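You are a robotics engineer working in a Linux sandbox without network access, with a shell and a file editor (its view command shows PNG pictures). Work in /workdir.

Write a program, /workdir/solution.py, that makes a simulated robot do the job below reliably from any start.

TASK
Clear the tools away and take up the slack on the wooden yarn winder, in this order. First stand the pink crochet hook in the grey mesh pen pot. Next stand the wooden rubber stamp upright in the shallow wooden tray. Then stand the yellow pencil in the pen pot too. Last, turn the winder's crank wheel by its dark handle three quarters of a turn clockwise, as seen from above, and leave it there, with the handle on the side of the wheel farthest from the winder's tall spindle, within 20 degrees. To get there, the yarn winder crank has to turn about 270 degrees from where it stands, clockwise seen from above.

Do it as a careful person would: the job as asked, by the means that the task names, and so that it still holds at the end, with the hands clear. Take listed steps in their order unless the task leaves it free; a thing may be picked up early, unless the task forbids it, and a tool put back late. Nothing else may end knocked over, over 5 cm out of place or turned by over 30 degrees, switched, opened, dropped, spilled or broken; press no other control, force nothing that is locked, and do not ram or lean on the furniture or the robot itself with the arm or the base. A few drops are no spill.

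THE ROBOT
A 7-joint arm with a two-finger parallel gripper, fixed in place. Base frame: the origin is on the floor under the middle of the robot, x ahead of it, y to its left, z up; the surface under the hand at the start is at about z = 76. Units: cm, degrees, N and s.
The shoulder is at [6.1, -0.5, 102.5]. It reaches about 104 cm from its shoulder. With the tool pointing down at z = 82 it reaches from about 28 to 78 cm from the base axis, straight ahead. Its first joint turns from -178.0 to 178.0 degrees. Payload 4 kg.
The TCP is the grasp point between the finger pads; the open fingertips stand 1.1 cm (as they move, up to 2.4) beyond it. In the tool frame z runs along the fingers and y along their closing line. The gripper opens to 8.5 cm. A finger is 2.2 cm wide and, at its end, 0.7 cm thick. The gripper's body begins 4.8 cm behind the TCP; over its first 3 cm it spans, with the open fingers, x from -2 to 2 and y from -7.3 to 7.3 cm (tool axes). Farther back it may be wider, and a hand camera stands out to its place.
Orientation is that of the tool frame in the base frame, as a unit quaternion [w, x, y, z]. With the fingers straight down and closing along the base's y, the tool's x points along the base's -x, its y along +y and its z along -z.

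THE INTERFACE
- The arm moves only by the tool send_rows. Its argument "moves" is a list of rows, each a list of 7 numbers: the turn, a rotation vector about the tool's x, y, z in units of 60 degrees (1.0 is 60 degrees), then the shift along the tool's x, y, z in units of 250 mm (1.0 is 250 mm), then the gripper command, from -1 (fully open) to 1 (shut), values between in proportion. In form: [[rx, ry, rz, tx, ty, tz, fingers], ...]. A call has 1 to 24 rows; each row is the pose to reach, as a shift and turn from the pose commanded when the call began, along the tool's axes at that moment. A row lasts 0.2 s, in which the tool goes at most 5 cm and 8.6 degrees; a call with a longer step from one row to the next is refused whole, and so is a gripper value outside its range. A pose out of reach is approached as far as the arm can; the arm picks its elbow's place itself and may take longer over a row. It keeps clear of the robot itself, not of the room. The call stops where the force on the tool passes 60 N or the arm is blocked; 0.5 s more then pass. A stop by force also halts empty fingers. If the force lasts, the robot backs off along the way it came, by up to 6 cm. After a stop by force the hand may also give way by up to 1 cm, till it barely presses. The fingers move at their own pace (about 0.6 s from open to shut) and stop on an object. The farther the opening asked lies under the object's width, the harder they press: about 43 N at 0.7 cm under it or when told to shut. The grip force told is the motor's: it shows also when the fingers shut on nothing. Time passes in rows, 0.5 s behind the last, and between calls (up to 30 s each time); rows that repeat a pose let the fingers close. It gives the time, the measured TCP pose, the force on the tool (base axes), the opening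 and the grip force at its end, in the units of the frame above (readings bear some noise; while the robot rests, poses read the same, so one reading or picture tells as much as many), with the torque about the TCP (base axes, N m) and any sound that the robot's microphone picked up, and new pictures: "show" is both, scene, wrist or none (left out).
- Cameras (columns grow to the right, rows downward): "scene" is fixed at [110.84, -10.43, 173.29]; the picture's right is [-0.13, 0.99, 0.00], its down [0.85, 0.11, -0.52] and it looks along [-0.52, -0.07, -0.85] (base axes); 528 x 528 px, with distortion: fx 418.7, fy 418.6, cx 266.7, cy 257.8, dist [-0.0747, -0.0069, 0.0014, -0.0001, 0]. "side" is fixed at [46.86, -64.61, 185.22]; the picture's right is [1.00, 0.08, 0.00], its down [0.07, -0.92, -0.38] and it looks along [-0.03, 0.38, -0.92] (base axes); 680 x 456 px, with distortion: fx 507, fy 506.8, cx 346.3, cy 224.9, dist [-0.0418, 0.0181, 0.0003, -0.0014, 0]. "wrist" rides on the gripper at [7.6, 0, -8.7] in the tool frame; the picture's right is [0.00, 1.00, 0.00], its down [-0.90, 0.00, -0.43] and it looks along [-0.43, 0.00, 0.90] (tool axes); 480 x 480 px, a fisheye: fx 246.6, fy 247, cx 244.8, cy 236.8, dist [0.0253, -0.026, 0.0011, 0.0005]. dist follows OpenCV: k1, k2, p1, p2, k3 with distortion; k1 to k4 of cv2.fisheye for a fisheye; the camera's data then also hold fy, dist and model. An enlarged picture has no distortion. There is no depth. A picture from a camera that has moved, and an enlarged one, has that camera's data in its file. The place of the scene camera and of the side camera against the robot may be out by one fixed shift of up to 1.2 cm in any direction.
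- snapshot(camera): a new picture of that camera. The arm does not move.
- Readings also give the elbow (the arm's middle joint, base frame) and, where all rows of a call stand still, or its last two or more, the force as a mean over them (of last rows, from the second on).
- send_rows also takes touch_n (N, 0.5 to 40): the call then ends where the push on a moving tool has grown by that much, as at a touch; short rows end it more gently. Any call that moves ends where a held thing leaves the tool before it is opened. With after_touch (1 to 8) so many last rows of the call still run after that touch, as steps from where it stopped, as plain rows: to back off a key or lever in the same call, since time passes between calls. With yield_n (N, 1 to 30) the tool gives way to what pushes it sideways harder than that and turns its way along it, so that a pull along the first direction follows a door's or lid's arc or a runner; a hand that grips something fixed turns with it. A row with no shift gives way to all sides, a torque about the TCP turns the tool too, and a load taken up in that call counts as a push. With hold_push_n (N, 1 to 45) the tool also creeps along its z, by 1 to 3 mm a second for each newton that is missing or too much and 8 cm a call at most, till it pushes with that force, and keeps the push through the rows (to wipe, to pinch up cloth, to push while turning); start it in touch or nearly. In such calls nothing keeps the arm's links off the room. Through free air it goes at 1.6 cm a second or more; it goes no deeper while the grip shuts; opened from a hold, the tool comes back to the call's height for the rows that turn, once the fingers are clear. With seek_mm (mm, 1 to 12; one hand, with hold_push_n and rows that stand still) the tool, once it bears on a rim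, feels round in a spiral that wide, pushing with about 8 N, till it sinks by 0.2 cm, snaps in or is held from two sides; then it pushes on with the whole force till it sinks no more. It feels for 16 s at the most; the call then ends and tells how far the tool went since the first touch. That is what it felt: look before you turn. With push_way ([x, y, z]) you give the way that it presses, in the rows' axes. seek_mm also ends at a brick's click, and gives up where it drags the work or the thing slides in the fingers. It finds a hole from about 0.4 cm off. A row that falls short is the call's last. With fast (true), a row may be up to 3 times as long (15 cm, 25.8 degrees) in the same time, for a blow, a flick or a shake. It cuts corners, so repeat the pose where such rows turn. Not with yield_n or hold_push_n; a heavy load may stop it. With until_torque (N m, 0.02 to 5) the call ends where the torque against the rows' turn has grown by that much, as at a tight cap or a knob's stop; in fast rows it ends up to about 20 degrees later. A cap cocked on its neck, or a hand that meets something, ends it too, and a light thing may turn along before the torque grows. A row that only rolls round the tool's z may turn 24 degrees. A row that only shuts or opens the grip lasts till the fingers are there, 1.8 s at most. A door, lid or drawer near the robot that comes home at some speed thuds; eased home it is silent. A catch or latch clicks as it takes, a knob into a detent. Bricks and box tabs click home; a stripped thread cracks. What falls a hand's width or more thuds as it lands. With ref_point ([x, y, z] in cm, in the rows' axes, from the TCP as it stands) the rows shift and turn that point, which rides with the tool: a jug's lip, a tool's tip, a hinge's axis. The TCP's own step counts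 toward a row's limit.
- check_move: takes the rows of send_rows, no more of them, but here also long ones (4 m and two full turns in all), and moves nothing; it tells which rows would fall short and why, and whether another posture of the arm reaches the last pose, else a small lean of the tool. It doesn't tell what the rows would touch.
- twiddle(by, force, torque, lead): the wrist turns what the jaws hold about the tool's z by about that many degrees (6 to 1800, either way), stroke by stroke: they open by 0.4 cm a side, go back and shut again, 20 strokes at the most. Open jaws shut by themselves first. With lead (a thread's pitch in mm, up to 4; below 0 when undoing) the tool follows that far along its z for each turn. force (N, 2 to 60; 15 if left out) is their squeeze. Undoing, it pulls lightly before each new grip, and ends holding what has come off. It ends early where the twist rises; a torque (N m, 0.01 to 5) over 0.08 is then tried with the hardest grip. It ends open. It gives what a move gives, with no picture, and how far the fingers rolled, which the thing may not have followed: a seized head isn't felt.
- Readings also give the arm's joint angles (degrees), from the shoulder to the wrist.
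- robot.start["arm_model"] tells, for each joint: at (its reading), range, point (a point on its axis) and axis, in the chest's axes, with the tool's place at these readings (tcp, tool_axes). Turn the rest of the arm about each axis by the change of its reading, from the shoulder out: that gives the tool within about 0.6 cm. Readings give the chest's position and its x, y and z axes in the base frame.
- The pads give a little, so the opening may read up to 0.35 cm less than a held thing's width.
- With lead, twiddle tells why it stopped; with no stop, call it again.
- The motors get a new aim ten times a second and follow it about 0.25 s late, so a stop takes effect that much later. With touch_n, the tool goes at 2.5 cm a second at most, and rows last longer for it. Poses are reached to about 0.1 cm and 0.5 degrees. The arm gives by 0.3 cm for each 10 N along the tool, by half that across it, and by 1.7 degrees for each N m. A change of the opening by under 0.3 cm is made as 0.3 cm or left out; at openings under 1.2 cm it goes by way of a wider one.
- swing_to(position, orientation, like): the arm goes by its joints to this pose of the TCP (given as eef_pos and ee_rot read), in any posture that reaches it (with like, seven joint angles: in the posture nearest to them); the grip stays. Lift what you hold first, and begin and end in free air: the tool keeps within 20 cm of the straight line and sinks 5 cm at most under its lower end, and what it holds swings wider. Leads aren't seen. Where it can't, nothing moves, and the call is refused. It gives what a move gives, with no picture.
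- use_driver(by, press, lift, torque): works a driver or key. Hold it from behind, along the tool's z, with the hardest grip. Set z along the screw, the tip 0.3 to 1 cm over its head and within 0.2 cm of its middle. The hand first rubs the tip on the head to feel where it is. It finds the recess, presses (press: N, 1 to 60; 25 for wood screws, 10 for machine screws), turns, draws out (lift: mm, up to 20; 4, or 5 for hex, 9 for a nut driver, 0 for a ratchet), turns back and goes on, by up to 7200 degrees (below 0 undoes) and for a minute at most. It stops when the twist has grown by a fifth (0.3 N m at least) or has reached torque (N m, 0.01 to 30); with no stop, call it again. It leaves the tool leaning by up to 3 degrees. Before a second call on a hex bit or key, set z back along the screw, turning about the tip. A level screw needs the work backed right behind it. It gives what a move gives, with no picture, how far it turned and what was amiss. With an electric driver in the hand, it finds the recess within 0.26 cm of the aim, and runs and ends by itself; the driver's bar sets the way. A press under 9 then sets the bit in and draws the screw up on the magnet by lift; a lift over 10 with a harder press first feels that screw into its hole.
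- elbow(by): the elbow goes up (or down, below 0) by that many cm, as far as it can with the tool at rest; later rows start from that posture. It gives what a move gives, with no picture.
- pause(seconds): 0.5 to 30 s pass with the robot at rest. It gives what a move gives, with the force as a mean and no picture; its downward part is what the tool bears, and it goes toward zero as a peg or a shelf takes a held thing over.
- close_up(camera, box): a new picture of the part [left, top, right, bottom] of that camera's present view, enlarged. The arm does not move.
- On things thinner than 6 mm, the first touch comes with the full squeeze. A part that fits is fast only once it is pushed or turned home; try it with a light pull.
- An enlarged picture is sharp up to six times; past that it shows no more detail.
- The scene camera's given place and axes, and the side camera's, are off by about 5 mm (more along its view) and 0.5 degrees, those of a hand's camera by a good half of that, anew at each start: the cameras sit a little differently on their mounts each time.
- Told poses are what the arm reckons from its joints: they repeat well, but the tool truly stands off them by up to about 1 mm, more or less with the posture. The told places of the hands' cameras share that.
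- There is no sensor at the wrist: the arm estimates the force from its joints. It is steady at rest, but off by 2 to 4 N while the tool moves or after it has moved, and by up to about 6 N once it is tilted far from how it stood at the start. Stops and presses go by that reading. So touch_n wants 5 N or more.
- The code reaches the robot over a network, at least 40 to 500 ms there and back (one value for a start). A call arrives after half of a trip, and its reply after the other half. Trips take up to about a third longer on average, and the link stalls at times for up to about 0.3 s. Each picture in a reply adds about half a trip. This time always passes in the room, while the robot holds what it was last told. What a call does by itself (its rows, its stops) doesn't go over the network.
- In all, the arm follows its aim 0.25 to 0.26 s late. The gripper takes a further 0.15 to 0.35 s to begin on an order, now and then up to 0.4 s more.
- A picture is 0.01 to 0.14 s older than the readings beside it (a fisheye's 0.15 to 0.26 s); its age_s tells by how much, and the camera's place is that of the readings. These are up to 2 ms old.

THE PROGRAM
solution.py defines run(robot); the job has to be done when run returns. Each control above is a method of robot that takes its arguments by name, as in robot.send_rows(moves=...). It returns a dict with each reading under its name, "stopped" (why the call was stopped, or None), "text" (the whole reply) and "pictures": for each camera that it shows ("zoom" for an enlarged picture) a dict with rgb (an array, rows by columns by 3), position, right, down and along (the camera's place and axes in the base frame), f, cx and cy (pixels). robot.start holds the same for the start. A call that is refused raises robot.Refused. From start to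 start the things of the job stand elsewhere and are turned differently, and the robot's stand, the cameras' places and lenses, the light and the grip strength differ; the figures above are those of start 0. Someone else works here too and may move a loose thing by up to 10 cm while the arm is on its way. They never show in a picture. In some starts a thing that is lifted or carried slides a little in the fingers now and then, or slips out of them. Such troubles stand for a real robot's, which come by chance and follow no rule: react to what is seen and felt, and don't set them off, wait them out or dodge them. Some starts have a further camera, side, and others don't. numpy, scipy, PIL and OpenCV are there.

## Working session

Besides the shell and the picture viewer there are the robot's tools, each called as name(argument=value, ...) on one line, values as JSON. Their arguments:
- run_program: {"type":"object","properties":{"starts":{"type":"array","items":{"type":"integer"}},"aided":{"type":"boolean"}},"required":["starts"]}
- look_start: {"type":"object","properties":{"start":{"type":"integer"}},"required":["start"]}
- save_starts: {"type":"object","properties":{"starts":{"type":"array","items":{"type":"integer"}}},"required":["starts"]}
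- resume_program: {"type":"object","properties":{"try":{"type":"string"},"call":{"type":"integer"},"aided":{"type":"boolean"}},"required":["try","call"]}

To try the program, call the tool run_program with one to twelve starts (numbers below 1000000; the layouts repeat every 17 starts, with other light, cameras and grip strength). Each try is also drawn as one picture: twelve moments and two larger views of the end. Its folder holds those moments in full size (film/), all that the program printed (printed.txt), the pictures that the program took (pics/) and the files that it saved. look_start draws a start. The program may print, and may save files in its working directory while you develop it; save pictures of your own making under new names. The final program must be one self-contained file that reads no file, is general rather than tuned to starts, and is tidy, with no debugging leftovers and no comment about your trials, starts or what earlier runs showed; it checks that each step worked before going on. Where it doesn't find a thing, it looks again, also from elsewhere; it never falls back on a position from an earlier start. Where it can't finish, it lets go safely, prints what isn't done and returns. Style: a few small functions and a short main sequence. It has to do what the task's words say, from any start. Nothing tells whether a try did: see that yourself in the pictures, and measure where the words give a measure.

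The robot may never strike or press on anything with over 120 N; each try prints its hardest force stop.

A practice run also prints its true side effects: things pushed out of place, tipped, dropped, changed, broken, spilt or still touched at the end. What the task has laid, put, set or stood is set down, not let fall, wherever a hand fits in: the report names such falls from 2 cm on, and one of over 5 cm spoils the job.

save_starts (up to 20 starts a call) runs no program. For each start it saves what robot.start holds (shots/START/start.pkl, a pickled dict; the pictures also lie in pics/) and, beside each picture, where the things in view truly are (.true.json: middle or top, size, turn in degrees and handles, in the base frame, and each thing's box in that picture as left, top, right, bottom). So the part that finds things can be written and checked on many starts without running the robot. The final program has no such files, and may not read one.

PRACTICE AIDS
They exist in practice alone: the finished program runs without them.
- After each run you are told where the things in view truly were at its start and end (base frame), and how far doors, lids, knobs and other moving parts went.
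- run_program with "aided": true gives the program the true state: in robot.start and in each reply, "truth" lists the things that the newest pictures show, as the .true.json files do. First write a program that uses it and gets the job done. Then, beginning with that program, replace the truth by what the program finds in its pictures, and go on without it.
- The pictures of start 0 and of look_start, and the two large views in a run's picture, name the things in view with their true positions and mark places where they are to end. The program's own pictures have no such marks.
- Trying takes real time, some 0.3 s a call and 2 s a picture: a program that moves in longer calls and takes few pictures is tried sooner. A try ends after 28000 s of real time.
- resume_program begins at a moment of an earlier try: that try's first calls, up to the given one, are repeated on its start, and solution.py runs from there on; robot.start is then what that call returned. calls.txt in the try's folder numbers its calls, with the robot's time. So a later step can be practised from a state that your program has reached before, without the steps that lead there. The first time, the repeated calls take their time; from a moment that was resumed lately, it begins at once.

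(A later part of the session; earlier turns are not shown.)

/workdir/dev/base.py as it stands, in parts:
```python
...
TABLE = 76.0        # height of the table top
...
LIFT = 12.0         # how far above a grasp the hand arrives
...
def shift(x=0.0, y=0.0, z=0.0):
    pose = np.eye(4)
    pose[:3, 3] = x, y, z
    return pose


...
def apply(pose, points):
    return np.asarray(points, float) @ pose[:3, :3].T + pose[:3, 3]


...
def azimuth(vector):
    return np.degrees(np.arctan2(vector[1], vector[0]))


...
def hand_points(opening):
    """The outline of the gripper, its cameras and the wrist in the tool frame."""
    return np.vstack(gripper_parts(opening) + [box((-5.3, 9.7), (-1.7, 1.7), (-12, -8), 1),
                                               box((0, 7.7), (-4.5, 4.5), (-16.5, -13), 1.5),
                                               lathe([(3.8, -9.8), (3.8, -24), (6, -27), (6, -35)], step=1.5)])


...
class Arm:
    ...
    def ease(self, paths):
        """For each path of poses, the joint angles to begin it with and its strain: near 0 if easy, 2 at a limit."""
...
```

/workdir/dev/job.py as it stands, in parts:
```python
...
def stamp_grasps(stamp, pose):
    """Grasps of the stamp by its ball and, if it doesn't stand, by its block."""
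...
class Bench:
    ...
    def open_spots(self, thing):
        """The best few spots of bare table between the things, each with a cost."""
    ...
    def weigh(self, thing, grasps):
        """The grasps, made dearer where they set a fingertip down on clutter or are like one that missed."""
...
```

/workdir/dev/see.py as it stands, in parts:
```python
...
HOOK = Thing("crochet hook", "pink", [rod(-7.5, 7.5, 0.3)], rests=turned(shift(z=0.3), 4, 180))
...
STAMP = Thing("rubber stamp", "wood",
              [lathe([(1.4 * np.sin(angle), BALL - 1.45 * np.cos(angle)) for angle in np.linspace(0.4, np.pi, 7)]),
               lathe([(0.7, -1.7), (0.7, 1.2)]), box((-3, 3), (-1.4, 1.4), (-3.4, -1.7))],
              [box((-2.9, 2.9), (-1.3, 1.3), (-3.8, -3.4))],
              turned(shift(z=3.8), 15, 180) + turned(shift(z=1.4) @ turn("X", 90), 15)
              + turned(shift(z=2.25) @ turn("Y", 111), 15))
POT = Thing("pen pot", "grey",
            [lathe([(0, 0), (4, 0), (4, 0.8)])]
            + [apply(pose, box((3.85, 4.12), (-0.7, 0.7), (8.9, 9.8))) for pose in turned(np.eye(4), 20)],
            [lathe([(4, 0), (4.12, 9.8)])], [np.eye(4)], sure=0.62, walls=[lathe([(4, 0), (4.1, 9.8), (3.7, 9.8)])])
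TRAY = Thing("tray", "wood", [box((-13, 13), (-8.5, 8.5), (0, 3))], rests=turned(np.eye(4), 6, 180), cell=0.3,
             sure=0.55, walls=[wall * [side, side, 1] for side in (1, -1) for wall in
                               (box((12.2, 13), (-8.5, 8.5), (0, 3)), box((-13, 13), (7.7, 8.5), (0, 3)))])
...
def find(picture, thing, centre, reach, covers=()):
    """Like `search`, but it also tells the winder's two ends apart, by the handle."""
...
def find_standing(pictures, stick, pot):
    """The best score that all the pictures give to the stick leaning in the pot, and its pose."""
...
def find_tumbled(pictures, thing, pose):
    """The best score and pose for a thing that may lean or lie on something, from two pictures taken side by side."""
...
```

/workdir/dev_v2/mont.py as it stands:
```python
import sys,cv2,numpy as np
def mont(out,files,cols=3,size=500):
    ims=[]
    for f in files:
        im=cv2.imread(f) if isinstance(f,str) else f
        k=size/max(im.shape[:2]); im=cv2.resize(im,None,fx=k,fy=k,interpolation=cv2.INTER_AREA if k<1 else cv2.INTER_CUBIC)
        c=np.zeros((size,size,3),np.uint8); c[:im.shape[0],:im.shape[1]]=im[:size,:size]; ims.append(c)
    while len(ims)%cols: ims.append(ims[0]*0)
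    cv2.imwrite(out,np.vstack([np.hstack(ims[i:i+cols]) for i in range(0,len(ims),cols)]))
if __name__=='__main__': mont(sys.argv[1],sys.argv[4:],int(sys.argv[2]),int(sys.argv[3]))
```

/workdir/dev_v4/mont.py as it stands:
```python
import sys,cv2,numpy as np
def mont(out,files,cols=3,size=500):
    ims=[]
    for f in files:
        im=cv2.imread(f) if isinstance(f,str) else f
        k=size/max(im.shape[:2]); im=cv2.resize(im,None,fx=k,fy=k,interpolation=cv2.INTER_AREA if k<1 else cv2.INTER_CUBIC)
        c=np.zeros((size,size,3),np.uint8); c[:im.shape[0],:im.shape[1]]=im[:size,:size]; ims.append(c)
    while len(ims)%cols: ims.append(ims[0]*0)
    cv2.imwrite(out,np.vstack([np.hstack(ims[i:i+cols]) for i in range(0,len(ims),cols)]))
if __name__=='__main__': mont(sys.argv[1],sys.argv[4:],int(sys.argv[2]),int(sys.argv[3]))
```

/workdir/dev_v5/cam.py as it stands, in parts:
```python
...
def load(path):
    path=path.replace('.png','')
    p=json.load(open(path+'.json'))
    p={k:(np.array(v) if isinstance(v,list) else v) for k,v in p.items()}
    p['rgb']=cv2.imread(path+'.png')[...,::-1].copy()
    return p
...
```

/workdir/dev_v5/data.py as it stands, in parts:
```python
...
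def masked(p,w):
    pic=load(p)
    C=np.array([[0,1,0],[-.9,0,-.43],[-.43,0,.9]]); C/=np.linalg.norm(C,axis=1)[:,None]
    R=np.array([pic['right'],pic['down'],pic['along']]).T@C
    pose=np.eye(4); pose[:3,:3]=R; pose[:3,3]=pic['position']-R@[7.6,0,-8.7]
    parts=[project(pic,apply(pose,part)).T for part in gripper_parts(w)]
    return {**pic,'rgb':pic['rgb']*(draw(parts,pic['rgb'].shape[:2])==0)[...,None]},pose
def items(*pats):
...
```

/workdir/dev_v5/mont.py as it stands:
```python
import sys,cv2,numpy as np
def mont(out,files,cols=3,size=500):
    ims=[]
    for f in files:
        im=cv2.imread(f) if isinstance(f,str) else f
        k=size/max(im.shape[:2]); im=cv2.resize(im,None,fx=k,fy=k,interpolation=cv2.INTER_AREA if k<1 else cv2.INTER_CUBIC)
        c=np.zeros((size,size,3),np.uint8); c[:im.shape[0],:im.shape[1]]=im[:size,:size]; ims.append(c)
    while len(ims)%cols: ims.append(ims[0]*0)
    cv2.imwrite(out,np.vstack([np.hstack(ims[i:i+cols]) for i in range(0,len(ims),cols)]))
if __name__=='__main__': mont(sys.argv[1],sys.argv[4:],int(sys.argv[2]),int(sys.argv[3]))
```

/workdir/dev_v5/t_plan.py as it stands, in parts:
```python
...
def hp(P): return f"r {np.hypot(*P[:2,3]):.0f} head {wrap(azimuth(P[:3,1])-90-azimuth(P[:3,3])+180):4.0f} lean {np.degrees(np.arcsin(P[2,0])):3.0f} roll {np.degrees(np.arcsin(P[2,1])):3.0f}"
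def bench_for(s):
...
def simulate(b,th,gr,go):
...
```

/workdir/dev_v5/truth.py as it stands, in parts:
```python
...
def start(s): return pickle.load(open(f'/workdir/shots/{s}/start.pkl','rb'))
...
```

run_program(starts=[51009,51010,51011,51012,51013,51014,51015,51016])

```text
start 51009: the program ran to its end; ended at 362 s after 146 calls; force stops 0; side effects: none; picture: runs/022_start51009/film.png
truly, at the start (base frame, cm): crochet hook middle [39.8, 9.1, 76.3], turned -164.0 degrees; pot top [60.6, 35.4, 76.4], turned -154.0 degrees; rubber stamp middle [61.0, 20.5, 79.8], turned 163.0 degrees; wooden tray top [50.5, 64.5, 76.3], turned -153.0 degrees; pencil middle [42.4, -6.0, 76.4], turned 134.0 degrees; yarn winder crank middle [82.1, -5.5, 79.4], turned to 0.0 degrees (shut 0.0, open 360.0); index card middle [62.5, 9.5, 76.1], turned -87.0 degrees; pen pot middle [60.6, 35.4, 80.9], turned -154.0 degrees; ink pad middle [66.5, -5.0, 76.8], turned -90.0 degrees; loose yarn middle [75.7, 22.9, 77.3]; yarn winder spindle middle [82.5, 6.5, 83.0], turned to 0.0 degrees (shut 0.0, open 360.0)
truly, at the end (base frame, cm): crochet hook middle [61.5, 35.4, 82.6], turned 167.0 degrees; pot top [60.6, 35.4, 76.4], turned -154.0 degrees; rubber stamp middle [50.6, 64.4, 80.2], turned -122.0 degrees; wooden tray top [50.5, 64.5, 76.3], turned -153.0 degrees; pencil middle [61.9, 34.4, 83.5], turned 169.0 degrees; yarn winder crank middle [82.6, -5.9, 79.4], turned to 262.1 degrees (shut 0.0, open 360.0); yarn winder spindle middle [82.5, 6.5, 83.0], turned to 786.2 degrees (shut 0.0, open 360.0); loose yarn middle [76.9, 16.0, 79.4]; ink pad middle [66.5, -5.0, 76.8], turned -90.0 degrees; index card middle [62.5, 9.5, 76.1], turned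 -87.0 degrees; box lid middle [96.5, 17.5, 83.1], turned -86.0 degrees; gift box middle [96.5, 17.5, 80.1], turned -86.0 degrees; pen pot middle [60.6, 35.4, 80.9], turned -154.0 degrees; desk lamp middle [109.5, 9.4, 98.8], turned -165.0 degrees; desk lamp switch middle [106.9, 1.2, 78.2], slid to -0.0 (shut 0.0, open 0.2); kitchen scale tare button middle [98.9, 29.5, 77.9], slid to -0.0 (shut 0.0, open 0.2)
truly, parts that move: yarn winder crank turns from 0 (shut) to 360 (open) degrees: 0 at the start, -0.4 to 262.1 on the way, 262.1 at the end; yarn winder spindle turns from 0 (shut) to 360 (open) degrees: 0 at the start, -1.1 to 786.2 on the way, 786.2 at the end; desk lamp switch slides from 0 (shut) to 2 (open) mm: -0 at the start, -0 to -0 on the way, -0 at the end; kitchen scale tare button slides from 0 (shut) to 2 (open) mm: -0 at the start, -0 to -0 on the way, -0 at the end; cream second upper arch turns from 0 (shut) to 180 (open) degrees: 168 at the start, 168 to 168 on the way, 168 at the end; cream second lower arch turns from 0 (shut) to 180 (open) degrees: 168 at the start, 168 to 168 on the way, 168 at the end
Done.

start 51010: the program ran to its end; ended at 530 s after 164 calls; force stops 0; side effects: stamp tipped; picture: runs/022_start51010/film.png
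truly, at the start (base frame, cm): crochet hook middle [33.1, 45.8, 76.3], turned 167.0 degrees; pot top [48.4, 52.2, 76.4], turned -85.0 degrees; rubber stamp middle [62.9, 40.6, 79.8], turned 99.0 degrees; wooden tray top [42.9, 74.4, 76.3], turned -86.0 degrees; pencil middle [35.6, 26.3, 76.4], turned 52.0 degrees; yarn winder crank middle [72.1, 24.5, 79.4], turned to 0.0 degrees (shut 0.0, open 360.0); pen pot middle [48.4, 52.2, 80.9], turned -85.0 degrees; index card middle [52.5, 39.5, 76.1], turned -87.0 degrees; wooden tray middle [42.9, 74.4, 77.5], turned -86.0 degrees; ink pad middle [56.5, 25.0, 76.8], turned -90.0 degrees
truly, at the end (base frame, cm): crochet hook middle [48.3, 53.2, 82.7], turned 96.0 degrees; pot top [48.4, 52.1, 76.4], turned -85.0 degrees; rubber stamp middle [53.9, 61.6, 77.4], turned 148.0 degrees; wooden tray top [42.9, 74.4, 76.3], turned -86.0 degrees; pencil middle [35.6, 26.3, 76.4], turned 52.0 degrees; yarn winder crank middle [72.1, 24.5, 79.4], turned to 0.0 degrees (shut 0.0, open 360.0); pen pot middle [48.4, 52.1, 80.9], turned -85.0 degrees; index card middle [52.5, 39.5, 76.1], turned -87.0 degrees; yarn winder spindle middle [72.5, 36.5, 83.0], turned to 0.0 degrees (shut 0.0, open 360.0); loose yarn middle [65.7, 52.9, 77.3]; ink pad middle [56.5, 25.0, 76.8], turned -90.0 degrees; box lid middle [86.5, 47.5, 83.1], turned -86.0 degrees; gift box middle [86.5, 47.5, 80.1], turned -86.0 degrees; wooden tray middle [42.9, 74.4, 77.5], turned -86.0 degrees
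truly, parts that move: yarn winder crank turns from 0 (shut) to 360 (open) degrees: 0 at the start, 0 to 0 on the way, 0 at the end; yarn winder spindle turns from 0 (shut) to 360 (open) degrees: 0 at the start, 0 to 0 on the way, 0 at the end; desk lamp switch slides from 0 (shut) to 2 (open) mm: -0 at the start, -0 to -0 on the way, -0 at the end; kitchen scale tare button slides from 0 (shut) to 2 (open) mm: -0 at the start, -0 to -0 on the way, -0 at the end; cream second upper arch turns from 0 (shut) to 180 (open) degrees: 168 at the start, 168 to 168 on the way, 168 at the end; cream second lower arch turns from 0 (shut) to 180 (open) degrees: 168 at the start, 168 to 168 on the way, 168 at the end
the rubber stamp slipped out
there is no safe way to move the rubber stamp
the fingers met something beside the rubber stamp
there is no safe way to move the rubber stamp
there is no safe way to move the rubber stamp
there is no safe way to move the rubber stamp
there is no safe way to move the rubber stamp
there is no safe way to move the rubber stamp
there is no safe way to move the rubber stamp
there is no safe way to move the rubber stamp
there is no safe way to move the rubber stamp
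there is no safe way to move the rubber stamp
Not done: stand the stamp in the tray; stand the pencil in the pen pot; turn the crank

start 51011: the program ran to its end; ended at 323 s after 144 calls; force stops 0; side effects: none; picture: runs/022_start51011/film.png
truly, at the start (base frame, cm): crochet hook middle [49.3, -7.0, 76.3], turned -3.0 degrees; pot top [37.0, 18.3, 76.4], turned 125.0 degrees; rubber stamp middle [70.2, 3.8, 79.9], turned 52.0 degrees; wooden tray top [46.5, 55.0, 76.3], turned -109.0 degrees; pencil middle [45.9, -11.6, 76.4], turned -170.0 degrees; yarn winder crank middle [82.1, -15.5, 79.4], turned to 0.0 degrees (shut 0.0, open 360.0); ink pad middle [66.5, -15.0, 76.8], turned -90.0 degrees; index card middle [62.5, -0.5, 76.1], turned -87.0 degrees; yarn winder spindle middle [82.5, -3.5, 83.0], turned to 0.0 degrees (shut 0.0, open 360.0)
truly, at the end (base frame, cm): crochet hook middle [36.5, 19.2, 82.6], turned -54.0 degrees; pot top [37.0, 18.3, 76.4], turned 125.0 degrees; rubber stamp middle [46.4, 55.1, 80.2], turned 132.0 degrees; wooden tray top [46.5, 55.0, 76.3], turned -109.0 degrees; pencil middle [37.8, 16.9, 83.5], turned 144.0 degrees; yarn winder crank middle [82.6, -15.9, 79.4], turned to 262.9 degrees (shut 0.0, open 360.0); yarn winder spindle middle [82.5, -3.5, 83.0], turned to 788.6 degrees (shut 0.0, open 360.0); loose yarn middle [76.9, 6.0, 79.4]; ink pad middle [66.5, -15.0, 76.8], turned -90.0 degrees; index card middle [62.5, -0.5, 76.1], turned -87.0 degrees; box lid middle [96.5, 7.5, 83.1], turned -86.0 degrees; gift box middle [96.5, 7.5, 80.1], turned -86.0 degrees; desk lamp middle [109.5, -0.6, 98.8], turned -165.0 degrees; desk lamp switch middle [106.9, -8.8, 78.2], slid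 to -0.0 (shut 0.0, open 0.2); kitchen scale tare button middle [98.9, 19.5, 77.9], slid to -0.0 (shut 0.0, open 0.2)
truly, parts that move: yarn winder crank turns from 0 (shut) to 360 (open) degrees: 0 at the start, 0 to 262.9 on the way, 262.9 at the end; yarn winder spindle turns from 0 (shut) to 360 (open) degrees: 0 at the start, 0 to 788.6 on the way, 788.6 at the end; desk lamp switch slides from 0 (shut) to 2 (open) mm: -0 at the start, -0 to -0 on the way, -0 at the end; kitchen scale tare button slides from 0 (shut) to 2 (open) mm: -0 at the start, -0 to -0 on the way, -0 at the end; cream second upper arch turns from 0 (shut) to 180 (open) degrees: 168 at the start, 168 to 168 on the way, 168 at the end; cream second lower arch turns from 0 (shut) to 180 (open) degrees: 168 at the start, 168 to 168 on the way, 168 at the end
Done.

start 51012: the program ran to its end; ended at 369 s after 166 calls; force stops 0; side effects: none; picture: runs/022_start51012/film.png
truly, at the start (base frame, cm): crochet hook middle [35.6, 28.4, 76.3], turned -15.0 degrees; pot top [42.4, 40.3, 76.4], turned 20.0 degrees; rubber stamp middle [82.1, 10.2, 79.8], turned 126.0 degrees; wooden tray top [33.7, 69.1, 76.3], turned -36.0 degrees; pencil middle [30.0, 18.0, 76.4], turned -160.0 degrees; yarn winder crank middle [72.1, 4.5, 79.4], turned to 0.0 degrees (shut 0.0, open 360.0); pen pot middle [42.4, 40.3, 80.9], turned 20.0 degrees; index card middle [52.5, 19.5, 76.1], turned -87.0 degrees; loose yarn middle [65.7, 32.9, 77.3]; yarn winder spindle middle [72.5, 16.5, 83.0], turned to 0.0 degrees (shut 0.0, open 360.0); ink pad middle [56.5, 5.0, 76.8], turned -90.0 degrees
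truly, at the end (base frame, cm): crochet hook middle [42.3, 41.4, 82.8], turned 111.0 degrees; pot top [42.4, 40.3, 76.4], turned 20.0 degrees; rubber stamp middle [34.0, 69.5, 80.2], turned -171.0 degrees; wooden tray top [33.7, 69.1, 76.3], turned -36.0 degrees; pencil middle [43.5, 39.0, 83.5], turned 157.0 degrees; yarn winder crank middle [72.5, 4.1, 79.4], turned to 264.9 degrees (shut 0.0, open 360.0); yarn winder spindle middle [72.5, 16.5, 83.0], turned to 794.7 degrees (shut 0.0, open 360.0); loose yarn middle [66.9, 25.9, 79.4]; ink pad middle [56.5, 5.0, 76.8], turned -90.0 degrees; index card middle [52.5, 19.5, 76.1], turned -87.0 degrees; box lid middle [86.5, 27.5, 83.1], turned -86.0 degrees; gift box middle [86.5, 27.5, 80.1], turned -86.0 degrees; desk lamp middle [99.5, 19.4, 98.8], turned -165.0 degrees; desk lamp switch middle [96.9, 11.2, 78.2], slid to -0.0 (shut 0.0, open 0.2); kitchen scale tare button middle [88.9, 39.5, 77.9], slid to -0.0 (shut 0.0, open 0.2); pen pot middle [42.4, 40.3, 80.9], turned 20.0 degrees
truly, parts that move: yarn winder crank turns from 0 (shut) to 360 (open) degrees: 0 at the start, -1 to 264.9 on the way, 264.9 at the end; yarn winder spindle turns from 0 (shut) to 360 (open) degrees: 0 at the start, -3.1 to 794.7 on the way, 794.7 at the end; kitchen scale tare button slides from 0 (shut) to 2 (open) mm: -0 at the start, -0 to -0 on the way, -0 at the end; desk lamp switch slides from 0 (shut) to 2 (open) mm: -0 at the start, -0 to -0 on the way, -0 at the end; cream second upper arch turns from 0 (shut) to 180 (open) degrees: 168 at the start, 168 to 168 on the way, 168 at the end; cream second lower arch turns from 0 (shut) to 180 (open) degrees: 168 at the start, 168 to 168 on the way, 168 at the end
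the fingers did not close on the pencil
Done.

start 51013: the program ran to its end; ended at 407 s after 153 calls; force stops 0; side effects: none; picture: runs/022_start51013/film.png
truly, at the start (base frame, cm): crochet hook middle [43.7, 16.2, 76.3], turned -145.0 degrees; pot top [51.9, 45.7, 76.4], turned -55.0 degrees; rubber stamp middle [68.4, 18.1, 79.9], turned 157.0 degrees; wooden tray top [45.0, 70.1, 76.3], turned -52.0 degrees; pencil middle [48.3, 24.8, 76.4], turned -176.0 degrees; yarn winder crank middle [77.1, -0.5, 79.4], turned to 0.0 degrees (shut 0.0, open 360.0); index card middle [57.5, 14.5, 76.1], turned -87.0 degrees; pen pot middle [51.9, 45.7, 80.9], turned -55.0 degrees; ink pad middle [61.5, 0.0, 76.8], turned -90.0 degrees; loose yarn middle [70.7, 27.9, 77.3]; yarn winder spindle middle [77.5, 11.5, 83.0], turned to 0.0 degrees (shut 0.0, open 360.0)
truly, at the end (base frame, cm): crochet hook middle [52.1, 46.6, 82.5], turned -83.0 degrees; pot top [51.9, 45.7, 76.4], turned -55.0 degrees; rubber stamp middle [44.9, 70.1, 80.2], turned -82.0 degrees; wooden tray top [45.0, 70.1, 76.3], turned -52.0 degrees; pencil middle [52.7, 44.2, 83.5], turned 145.0 degrees; yarn winder crank middle [77.5, -0.9, 79.4], turned to 270.2 degrees (shut 0.0, open 360.0); yarn winder spindle middle [77.5, 11.5, 83.0], turned to 810.5 degrees (shut 0.0, open 360.0); loose yarn middle [72.3, 20.7, 79.6]; ink pad middle [61.5, 0.0, 76.8], turned -90.0 degrees; index card middle [57.5, 14.5, 76.1], turned -87.0 degrees; box lid middle [91.5, 22.5, 83.1], turned -86.0 degrees; gift box middle [91.5, 22.5, 80.1], turned -86.0 degrees; desk lamp middle [104.5, 14.4, 98.8], turned -165.0 degrees; desk lamp switch middle [101.9, 6.2, 78.2],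 slid to -0.0 (shut 0.0, open 0.2); kitchen scale tare button middle [93.9, 34.5, 77.9], slid to -0.0 (shut 0.0, open 0.2)
truly, parts that move: yarn winder crank turns from 0 (shut) to 360 (open) degrees: 0 at the start, -1.8 to 281.1 on the way, 270.2 at the end; yarn winder spindle turns from 0 (shut) to 360 (open) degrees: 0 at the start, -5.4 to 843.2 on the way, 810.5 at the end; desk lamp switch slides from 0 (shut) to 2 (open) mm: -0 at the start, -0 to -0 on the way, -0 at the end; kitchen scale tare button slides from 0 (shut) to 2 (open) mm: -0 at the start, -0 to -0 on the way, -0 at the end; cream second upper arch turns from 0 (shut) to 180 (open) degrees: 168 at the start, 168 to 168 on the way, 168 at the end; cream second lower arch turns from 0 (shut) to 180 (open) degrees: 168 at the start, 168 to 168 on the way, 168 at the end
Done.

start 51014: the program ran to its end; ended at 415 s after 171 calls; force stops 0; side effects: none; picture: runs/022_start51014/film.png
truly, at the start (base frame, cm): crochet hook middle [50.4, -10.6, 76.3], turned -48.0 degrees; pot top [75.6, -10.8, 76.4], turned -89.0 degrees; rubber stamp middle [66.8, -40.1, 77.4], turned -19.0 degrees; wooden tray top [83.5, 22.3, 76.3], turned -2.0 degrees; pencil middle [37.6, -20.8, 76.4], turned -73.0 degrees; yarn winder crank middle [61.2, -54.8, 79.4], turned to 0.0 degrees (shut 0.0, open 360.0); ink pad middle [50.5, -43.5, 76.8], turned -135.0 degrees; index card middle [58.0, -30.4, 76.1], turned -132.0 degrees
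truly, at the end (base frame, cm): crochet hook middle [75.9, -9.7, 82.8], turned 53.0 degrees; pot top [75.5, -10.9, 76.4], turned -89.0 degrees; rubber stamp middle [84.0, 22.9, 80.2], turned 164.0 degrees; wooden tray top [83.5, 22.3, 76.3], turned -2.0 degrees; pencil middle [77.3, -10.0, 83.8], turned 62.0 degrees; yarn winder crank middle [61.2, -55.4, 79.4], turned to 270.0 degrees (shut 0.0, open 360.0); yarn winder spindle middle [70.0, -46.7, 83.0], turned to 810.1 degrees (shut 0.0, open 360.0); ink pad middle [50.5, -43.5, 76.8], turned -135.0 degrees; loose yarn middle [72.7, -36.1, 79.5]; index card middle [58.0, -30.4, 76.1], turned -132.0 degrees; box lid middle [87.7, -48.8, 83.1], turned -131.0 degrees; gift box middle [87.7, -48.8, 80.1], turned -131.0 degrees; desk lamp middle [91.2, -63.7, 98.8], turned 150.0 degrees; desk lamp switch middle [83.5, -67.6, 78.2], slid to -0.0 (shut 0.0, open 0.2); pen pot middle [75.5, -10.9, 80.9], turned -89.0 degrees
truly, parts that move: yarn winder crank turns from 0 (shut) to 360 (open) degrees: 0 at the start, -0.8 to 270 on the way, 270 at the end; yarn winder spindle turns from 0 (shut) to 360 (open) degrees: 0 at the start, -2.4 to 810.1 on the way, 810.1 at the end; desk lamp switch slides from 0 (shut) to 2 (open) mm: -0 at the start, -0 to -0 on the way, -0 at the end; cream second upper arch turns from 0 (shut) to 180 (open) degrees: 168 at the start, 168 to 168 on the way, 168 at the end; cream second lower arch turns from 0 (shut) to 180 (open) degrees: 168 at the start, 168 to 168 on the way, 168 at the end; kitchen scale tare button slides from 0 (shut) to 2 (open) mm: -0 at the start, -0 to -0 on the way, -0 at the end
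Done.

start 51015: the program ran to its end; ended at 325 s after 144 calls; force stops 0; side effects: none; picture: runs/022_start51015/film.png
truly, at the start (base frame, cm): crochet hook middle [26.2, 30.6, 76.3], turned -124.0 degrees; pot top [37.2, 44.6, 76.4], turned -171.0 degrees; rubber stamp middle [54.9, 42.9, 79.8], turned 21.0 degrees; wooden tray top [35.5, 70.8, 76.3], turned 127.0 degrees; pencil middle [36.0, 16.2, 76.4], turned 69.0 degrees; yarn winder crank middle [72.1, 14.5, 79.4], turned to 0.0 degrees (shut 0.0, open 360.0); pen pot middle [37.2, 44.6, 80.9], turned -171.0 degrees
truly, at the end (base frame, cm): crochet hook middle [36.0, 46.2, 83.1], turned -58.0 degrees; pot top [37.2, 44.6, 76.4], turned -171.0 degrees; rubber stamp middle [35.7, 71.1, 80.2], turned 81.0 degrees; wooden tray top [35.5, 70.8, 76.3], turned 127.0 degrees; pencil middle [38.7, 43.9, 83.6], turned -4.0 degrees; yarn winder crank middle [72.5, 14.1, 79.4], turned to 269.8 degrees (shut 0.0, open 360.0); yarn winder spindle middle [72.5, 26.5, 83.0], turned to 809.3 degrees (shut 0.0, open 360.0); loose yarn middle [67.0, 35.8, 79.4]; ink pad middle [56.5, 15.0, 76.8], turned -90.0 degrees; index card middle [52.5, 29.5, 76.1], turned -87.0 degrees; box lid middle [86.5, 37.5, 83.1], turned -86.0 degrees; gift box middle [86.5, 37.5, 80.1], turned -86.0 degrees; desk lamp middle [99.5, 29.4, 98.8], turned -165.0 degrees; desk lamp switch middle [96.9, 21.2, 78.2], slid to -0.0 (shut 0.0, open 0.2); kitchen scale tare button middle [88.9, 49.5, 77.9], slid to -0.0 (shut 0.0, open 0.2); pen pot middle [37.2, 44.6, 80.9], turned -171.0 degrees
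truly, parts that move: yarn winder crank turns from 0 (shut) to 360 (open) degrees: 0 at the start, -4.7 to 269.8 on the way, 269.8 at the end; yarn winder spindle turns from 0 (shut) to 360 (open) degrees: 0 at the start, -14.1 to 809.4 on the way, 809.3 at the end; desk lamp switch slides from 0 (shut) to 2 (open) mm: -0 at the start, -0 to -0 on the way, -0 at the end; kitchen scale tare button slides from 0 (shut) to 2 (open) mm: -0 at the start, -0 to -0 on the way, -0 at the end; cream second upper arch turns from 0 (shut) to 180 (open) degrees: 168 at the start, 168 to 168 on the way, 168 at the end; cream second lower arch turns from 0 (shut) to 180 (open) degrees: 168 at the start, 168 to 168 on the way, 168 at the end
Done.

start 51016: the program ran to its end; ended at 369 s after 145 calls; force stops 0; side effects: none; picture: runs/022_start51016/film.png
truly, at the start (base frame, cm): crochet hook middle [40.9, 23.9, 76.3], turned -94.0 degrees; pot top [56.8, 45.8, 76.4], turned 150.0 degrees; rubber stamp middle [66.7, 15.7, 79.8], turned -96.0 degrees; wooden tray top [41.8, 69.2, 76.3], turned -22.0 degrees; pencil middle [41.7, 0.0, 76.4], turned 20.0 degrees; yarn winder crank middle [77.1, -0.5, 79.4], turned to 0.0 degrees (shut 0.0, open 360.0); pen pot middle [56.8, 45.8, 80.9], turned 150.0 degrees; index card middle [57.5, 14.5, 76.1], turned -87.0 degrees; wooden tray middle [41.8, 69.2, 77.5], turned -22.0 degrees
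truly, at the end (base frame, cm): crochet hook middle [57.0, 46.4, 82.5], turned -85.0 degrees; pot top [56.8, 45.5, 76.4], turned 150.0 degrees; rubber stamp middle [41.8, 69.3, 80.2], turned -67.0 degrees; wooden tray top [41.8, 69.2, 76.3], turned -22.0 degrees; pencil middle [57.5, 47.0, 83.8], turned 102.0 degrees; yarn winder crank middle [77.5, -0.9, 79.4], turned to 270.7 degrees (shut 0.0, open 360.0); yarn winder spindle middle [77.5, 11.5, 83.0], turned to 812.0 degrees (shut 0.0, open 360.0); loose yarn middle [72.0, 20.8, 79.4]; ink pad middle [61.5, 0.0, 76.8], turned -90.0 degrees; index card middle [57.5, 14.5, 76.1], turned -87.0 degrees; box lid middle [91.5, 22.5, 83.1], turned -86.0 degrees; gift box middle [91.5, 22.5, 80.1], turned -86.0 degrees; desk lamp middle [104.5, 14.4, 98.8], turned -165.0 degrees; desk lamp switch middle [101.9, 6.3, 78.2], slid to -0.0 (shut 0.0, open 0.2); kitchen scale tare button middle [93.9, 34.5, 77.9], slid to -0.0 (shut 0.0, open 0.2)
truly, parts that move: yarn winder crank turns from 0 (shut) to 360 (open) degrees: 0 at the start, -1.6 to 270.7 on the way, 270.7 at the end; yarn winder spindle turns from 0 (shut) to 360 (open) degrees: 0 at the start, -4.7 to 812 on the way, 812 at the end; desk lamp switch slides from 0 (shut) to 2 (open) mm: -0 at the start, -0 to -0 on the way, -0 at the end; kitchen scale tare button slides from 0 (shut) to 2 (open) mm: -0 at the start, -0 to -0 on the way, -0 at the end; cream second upper arch turns from 0 (shut) to 180 (open) degrees: 168 at the start, 168 to 168 on the way, 168 at the end; cream second lower arch turns from 0 (shut) to 180 (open) degrees: 168 at the start, 168 to 168 on the way, 168 at the end
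Done.
```

```bash
cd /workdir; cp solution.py solution_v6.py; rm -rf dev_v6; cp -r dev dev_v6; python3 - <<'E'
import sys,glob,json; sys.path.insert(0,'dev')
from mont import mont
d='runs/022_start51010'
F=sorted(glob.glob(d+'/pics/*.json'))
print(' | '.join(f"{f.split('/')[-1][:3]}{f.split('_')[-1][:2]} {[round(x) for x in json.load(open(f))['position']]}" for f in F[10:32]))
print(';'.join(l.strip().replace(' s send_rows','') for l in open(d+'/calls.txt').readlines()[36:100] if 'pause' not in l).replace(' s snapshot','S'))
E
cat dev/t_drop.py; cat dev/t_why.py
```

```text
044wr [48, 52, 112] | 048wr [51, 38, 112] | 052wr [39, 69, 112] | 056wr [63, 40, 112] | 061wr [64, 40, 106] | 071wr [39, 69, 112] | 074wr [48, 66, 112] | 078wr [50, 58, 112] | 081wr [57, 46, 112] | 086wr [39, 69, 112] | 089wr [50, 58, 112] | 093wr [57, 46, 112] | 099wr [47, 51, 102] | 108wr [39, 69, 112] | 112wr [50, 58, 112] | 116wr [57, 46, 112] | 120wr [40, 69, 112] | 123wr [50, 58, 112] | 127wr [57, 46, 112] | 131wr [40, 69, 112] | 134wr [50, 58, 112] | 138wr [57, 46, 112]
37 104.2S;38 109.6;40 111.1S;41 116.6;43 118.1S;44 126.1;45 128.7;47 130.2S;48 132.1;49 134.5;50 136.3;51 139.8;52 141.3;53 143.5;55 145.0S;56 148.9;58 150.5S;59 161.4;61 162.9S;62 168.5;64 170.1S;65 186.6;67 188.2S;68 192.4;70 193.9S;71 204.5;73 206.0S;74 222.0;75 225.4;76 228.6;78 230.1S;79 232.4;80 234.6;81 235.5;82 237.7;83 241.3;84 244.7;86 246.2S;87 250.5;89 252.0S;90 262.5;92 264.1S;93 279.3;95 280.8S;96 284.7;98 286.3S;99 295.6
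# random resting poses of a dropped stamp in and around the tray: is there a plan?
import sys; sys.path.insert(0,'dev')
from t_plan import *
def case(k):
    rng=np.random.default_rng(k); s=int(rng.integers(17)); b,T=bench_for(s); tray=b.places[TRAY]
    b.places[HOOK]=b.places[POT]@shift(-1,0,6.5)@turn('Y',55)
    walls=cKDTree(apply(tray,TRAY.points)); kind=['flat','end','lean','lean out','up'][k%5]
    while True:
        if kind.startswith('lean'):
            side=rng.choice([0,90,180,270]); half=13 if side%180==0 else 8.5; sgn=1 if kind=='lean' else -1
            P=tray@turn('Z',side)@shift(half-.4-sgn*1.0,rng.uniform(-4,4),3.2)@turn('Z',90*sgn+rng.uniform(-15,15))@turn('X',62); break
        rest={'flat':shift(z=1.4)@turn('X',90),'end':shift(z=2.25)@turn('Y',111),'up':shift(z=3.8)}[kind]
        P=tray@shift(rng.uniform(-16,16),rng.uniform(-12,12),.2)@turn('Z',rng.uniform(0,360))@rest
        if walls.query(apply(P,STAMP.points))[0].min()>.3: break
    b.places[STAMP]=P; loc=(np.linalg.inv(tray)@P)[:2,3]
    out=f'{k} s{s} {kind} {loc.round(0)} r{np.hypot(*P[:2,3]):.0f} ball {wrap(azimuth(P[:3,2])-azimuth(P[:3,3])):.0f}:'
    for i in range(3):
        try:
            again,line=simulate(b,STAMP,stamp_grasps,None)
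        except Trouble as e: return out+' FAIL'
        out+=' ['+re.sub(r' +',' ',line[7:line.index('| route')])+']'
        if not again: return out
        Q=b.places[STAMP]
        if kind.startswith('lean'): b.places[STAMP]=shift(*Q[:2,3],77.4)@turn('Z',azimuth(Q[:3,2])+90)@turn('X',90)
    return out+' LOOP'
import re
if __name__=='__main__':
    with Pool(2) as P:
        for l in P.imap(case,eval(sys.argv[1])): print(l,flush=True)
import sys; sys.path.insert(0,'dev')
import t_drop
from t_plan import *
def sim(b,th,gr,go):
    P=b.places[th]; G=list(b.weigh(th,gr(th,P)))
    paths=np.array([[shift(z=h)@o.pose for h in (LIFT,8,5,2.5,1,0)] for o in G]); j,st=b.arm.ease(paths)
    ob=cKDTree(b.obstacles(th)); rows=[]
    for o,s,p in zip(G,st,paths):
        if s<10:
            hand=hand_points(o.opening); low=apply(p[-1],hand)[:,2].min()-TABLE
            gap=ob.query(np.vstack([apply(q,hand) for q in p]),distance_upper_bound=4)[0].min()
            rows.append((o.cost+s+np.exp((.9-gap)/.35)+10*(low<-.1),o.cost,s,gap,low,hp(o.pose),o.width))
    rows.sort(); print(len(G),len(rows))
    for r in rows[:4]: print('   ',np.round(r[:5],2),r[5:])
    raise Trouble()
t_drop.simulate=sim
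for k in eval(sys.argv[1]): print(t_drop.case(k))
```

```bash
cd /workdir; python3 - <<'E'
import sys,cv2; sys.path.insert(0,'dev')
from mont import mont
d='runs/022_start51010/pics/'
mont('dev/a.png',[cv2.imread(d+f+'_wrist.png')[20:340,80:400] for f in ('078','081','099','112')],2,520)
E
cat dev/t_plan.py
```

```text
import sys,os,time; sys.path.insert(0,'dev')
from lib import *; from truth import *
from multiprocessing import Pool
cv2.setNumThreads(1)
np.set_printoptions(precision=2,suppress=True,linewidth=200)
class R: pass
def hp(P): return f"r {np.hypot(*P[:2,3]):.0f} head {wrap(azimuth(P[:3,1])-90-azimuth(P[:3,3])+180):4.0f} lean {np.degrees(np.arcsin(P[2,0])):3.0f} roll {np.degrees(np.arcsin(P[2,1])):3.0f}"
def bench_for(s):
    r=R(); r.start=start(s); b=Bench.__new__(Bench); b.robot=r; b.arm=Arm(r); b.places={}; b.missed=[]; b.load=None; b.cameras=['scene','side']
    T=truth(s); o,W=wframe(s)
    P=np.eye(4); P[:3,:3]=W; P[:3,3]=o
    b.places[WINDER]=P; b.places[GIFT]=P@shift(23,-14)
    b.places[POT]=shift(*T['pot_top']['top'][:2],76)
    b.places[TRAY]=shift(*T['wooden tray_top']['top'][:2],76)@turn('Z',T['wooden tray_top']['yaw'])
    b.picture=r.start['pictures']['scene']
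    for th,k in((HOOK,'crochet hook'),(PENCIL,'pencil'),(STAMP,'rubber stamp')):
        b.places[th]=shift(*T[k]['centre'])@turn('Z',T[k]['yaw'])
    if T['rubber stamp']['tilt']>45:
        p=search(r.start['pictures']['side'],STAMP,T['rubber stamp']['centre'],8,[(WINDER,P)])[1]; p[:2,3]=T['rubber stamp']['centre'][:2]; b.places[STAMP]=p
    return b,T
def simulate(b,th,gr,go):
    t=time.time()
    P=b.places[th]
    goals=pot_goals(th,b.places[POT]) if th is not STAMP else tray_goals(b.places[TRAY])+([] if P[2,2]>.9 else aside_goals(P,b.open_spots(th)))
    g,j,e,j2=b.plan(th,gr(th,P),goals)
    c1=next(b.rank([g],th))[0]; c0=g.cost; held=np.linalg.inv(g.pose)@b.places[th]; c2=next(b.rank([e],th,held))[0]
    b.load=Load(th,held,g.opening,P,j,None); b.places.pop(th)
    b.arm.now={**b.arm.now,'eef_pos':g.pose[:3,3],'ee_rot':Rotation.from_matrix(g.pose[:3,:3]).as_quat(scalar_first=True),'joint angles':j}; b.arm.opening=0
    t1=time.time(); costs,routes=zip(*b.routes(e.pose,j2)); st=b.arm.ease(np.array(routes))[1]; i=np.argmin(costs+st)
    H=np.array([(p@held)[2,3]-76 for p in routes[i]])
    b.load=None; b.places[th]=e.pose@held
    back=shift(z=11)@e.pose@shift(z=-3)
    b.arm.now={**b.arm.now,'eef_pos':back[:3,3],'ee_rot':Rotation.from_matrix(back[:3,:3]).as_quat(scalar_first=True),'joint angles':j2}; b.arm.opening=3
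    spot=b.middle(th)
    options = [Option(abs(lean - 10) / 100 + abs(yaw) / 200, hand_pose((*spot[:2], TABLE), azimuth(spot) + yaw, lean, at=(1.5, 0, 27)), 3) for yaw in (0, 30, -30) for lean in (0, 10, 20, 30, 40, 50)]
    _,o,j3=next(b.rank(options)); costs3,routes3=zip(*b.routes(o.pose,j3)); st3=b.arm.ease(np.array(routes3))[1]; st3=st3[np.argmin(costs3+st3)]
    return e.cost>=3, f'{th.name[-6:]:6s} {c0:.1f}/{c1:.1f} {hp(g.pose)} w{g.width} | {c2:.1f} {hp(e.pose)} | route {i} {st[i]:.1f} h {H[::5].round().astype(int)} back {st3:.1f}'
def one(s):
    b,T=bench_for(s); out=[]
    for th,gr,go in((HOOK,stick_grasps,pot_goals),(STAMP,stamp_grasps,tray_goals),(PENCIL,stick_grasps,pot_goals)):
        try:
            for k in range(3):
                again,line=simulate(b,th,gr,go); out.append(f'{s:2d} '+line)
                if not again: break
        except Trouble as e: out.append(f'{s} {e}')
    return '\n'.join(out)
if __name__=='__main__':
    with Pool(2) as P:
        for l in P.imap(one,eval(sys.argv[1])): print(l,flush=True)
```

View /workdir/dev/a.png

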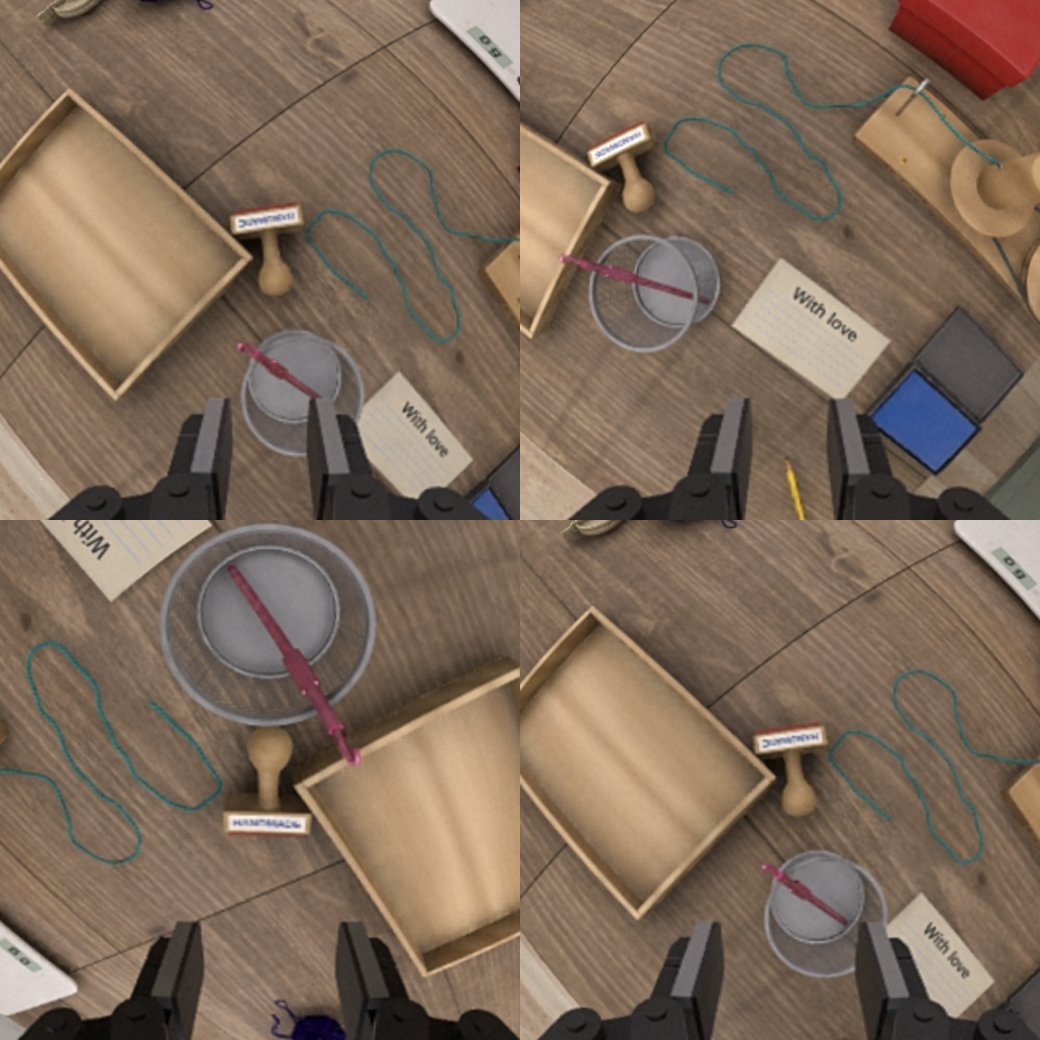

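```bash
cd /workdir; cat > dev/t_case.py <<'E'
import sys; sys.path.insert(0,'dev')
from t_plan import *
from data import masked
d='runs/022_start51010/pics/'
def scene(a='078',c='081'):
    b,T=bench_for(10); b.robot.start['pictures']={k:__import__('cam').load(d+'000_'+k) for k in('scene','side')}
    P=lambda f,w=5:masked(d+f+'_wrist.png',w)[0]
    b.places[POT]=find(P('044',3),POT,(48,52),8)[1]; b.places[TRAY]=find(P('071'),TRAY,(43,74),8)[1]
    b.places[HOOK]=find_standing([P('044',3),P('048',3)],HOOK,b.places[POT])[1]
    s=find(P(a),STAMP,(54,61),8)[1]; sc,b.places[STAMP]=find_tumbled([P(a),P(c)],STAMP,s); b.picture=P(c)
    print(sc,b.places[STAMP][:3,3],b.places[STAMP][:3,2],b.places[STAMP][:3,0],'tray',b.places[TRAY][:2,3],azimuth(b.places[TRAY][:,0]))
    return b
def why(b,th=STAMP,n=10):
    P=b.places[th]; G=list(b.weigh(th,stamp_grasps(th,P)))
    paths=np.array([[shift(z=h)@o.pose for h in (LIFT,8,5,2.5,1,0)] for o in G]); j,st=b.arm.ease(paths)
    obs={t.name[-4:]:cKDTree(apply(p,t.points)) for t,p in b.places.items() if t is not th}; rows=[]
    for o,s,p in zip(G,st,paths):
        if s<10:
            hand=hand_points(o.opening); low=apply(p[-1],hand)[:,2].min()-TABLE; pts=np.vstack([apply(q,hand) for q in p])
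            gaps={k:round(float(ob.query(pts,distance_upper_bound=4)[0].min()),2) for k,ob in obs.items()}; gap=min(gaps.values())
            rows.append((o.cost+s+np.exp((.9-gap)/.35)+10*(low<-.1),o.cost,s,low,{k:v for k,v in gaps.items() if v<2},hp(o.pose),o.width))
    rows.sort(key=lambda r:r[0]); print(len(G),len(rows))
    for r in rows[:n]: print('   ',np.round(r[:4],2),*r[4:])
if __name__=='__main__':
    for a,c in (('078','081'),('089','093')):
        b=scene(a,c); why(b,n=7); print([(round(c,1),s.round()) for c,s in b.open_spots(STAMP)])
        try: print(simulate(b,STAMP,stamp_grasps,None))
        except Trouble as e: print(e)
E
OMP_NUM_THREADS=1 python3 dev/t_case.py
```

```text
0.4953707754611969 [53.73 61.44 77.78] [-0.53 -0.85 -0.03] [ 0.85 -0.53 -0.04] tray [42.67 74.29] 94.00564774428598
264 52
    [10.84  1.06  0.23  0.15] {' pot': 0.16, 'tray': 0.11, 'hook': 0.19} r 79 head   -3 lean  15 roll  14 2.8
    [11.29  0.34  0.83  0.15] {' pot': 0.11, 'tray': 0.09, 'hook': 0.17} r 79 head -169 lean -15 roll   0 2.8
    [11.39  0.48  0.2   0.15] {' pot': 0.07, 'tray': 0.08, 'hook': 0.08} r 79 head   12 lean  30 roll   0 2.8
    [11.57  0.98  0.18  0.15] {' pot': 0.17, 'tray': 0.08, 'hook': 0.09} r 79 head    6 lean  15 roll -14 2.8
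    [11.62  0.95  0.27  0.15] {' pot': 0.24, 'tray': 0.19, 'hook': 0.08} r 79 head   16 lean  15 roll -14 2.8
    [11.68  0.71  0.56  0.15] {' pot': 0.1, 'tray': 0.19, 'hook': 0.08} r 79 head -164 lean -15 roll  14 2.8
    [11.81  0.29  0.18  0.15] {' pot': 0.13, 'tray': 0.06, 'hook': 0.05} r 79 head   22 lean  15 roll   0 2.8
[(np.float64(2.0), array([65., 61., 79.])), (np.float64(2.5), array([42., 40., 80.])), (np.float64(2.6), array([54., 30., 78.])), (np.float64(2.6), array([62., 59., 78.]))]
there is no safe way to move the rubber stamp
0.5017523169517517 [53.8  61.5  77.52] [-0.53 -0.84 -0.06] [ 0.85 -0.53 -0.03] tray [42.67 74.29] 94.00564774428598
164 22
    [11.01  0.34  0.83  0.15] {' pot': 0.13, 'tray': 0.1, 'hook': 0.16} r 79 head -169 lean -15 roll   0 2.8
    [11.06  0.68  0.26  0.15] {' pot': 0.09, 'tray': 0.09, 'hook': 0.1} r 79 head   -9 lean  30 roll   0 2.8
    [11.17  0.29  0.18  0.15] {' pot': 0.09, 'tray': 0.1, 'hook': 0.07} r 79 head   22 lean  15 roll   0 2.8
    [11.28  0.63  0.24  0.15] {' pot': 0.08, 'tray': 0.08, 'hook': 0.08} r 79 head -179 lean -30 roll   0 2.8
    [11.45  0.29  0.45  0.15] {' pot': 0.11, 'tray': 0.1, 'hook': 0.07} r 79 head -158 lean -15 roll   0 2.8
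    [11.78  0.56  0.2   0.15] {' pot': 0.07, 'tray': 0.09, 'hook': 0.06} r 79 head   12 lean  30 roll   0 2.8
    [11.85  0.5   0.33  0.15] {' pot': 0.06, 'tray': 0.11, 'hook': 0.09} r 79 head -158 lean -30 roll   0 2.8
[(np.float64(2.0), array([65., 61., 79.])), (np.float64(2.5), array([42., 40., 80.])), (np.float64(2.6), array([54., 30., 78.])), (np.float64(2.6), array([62., 59., 78.]))]
there is no safe way to move the rubber stamp
```

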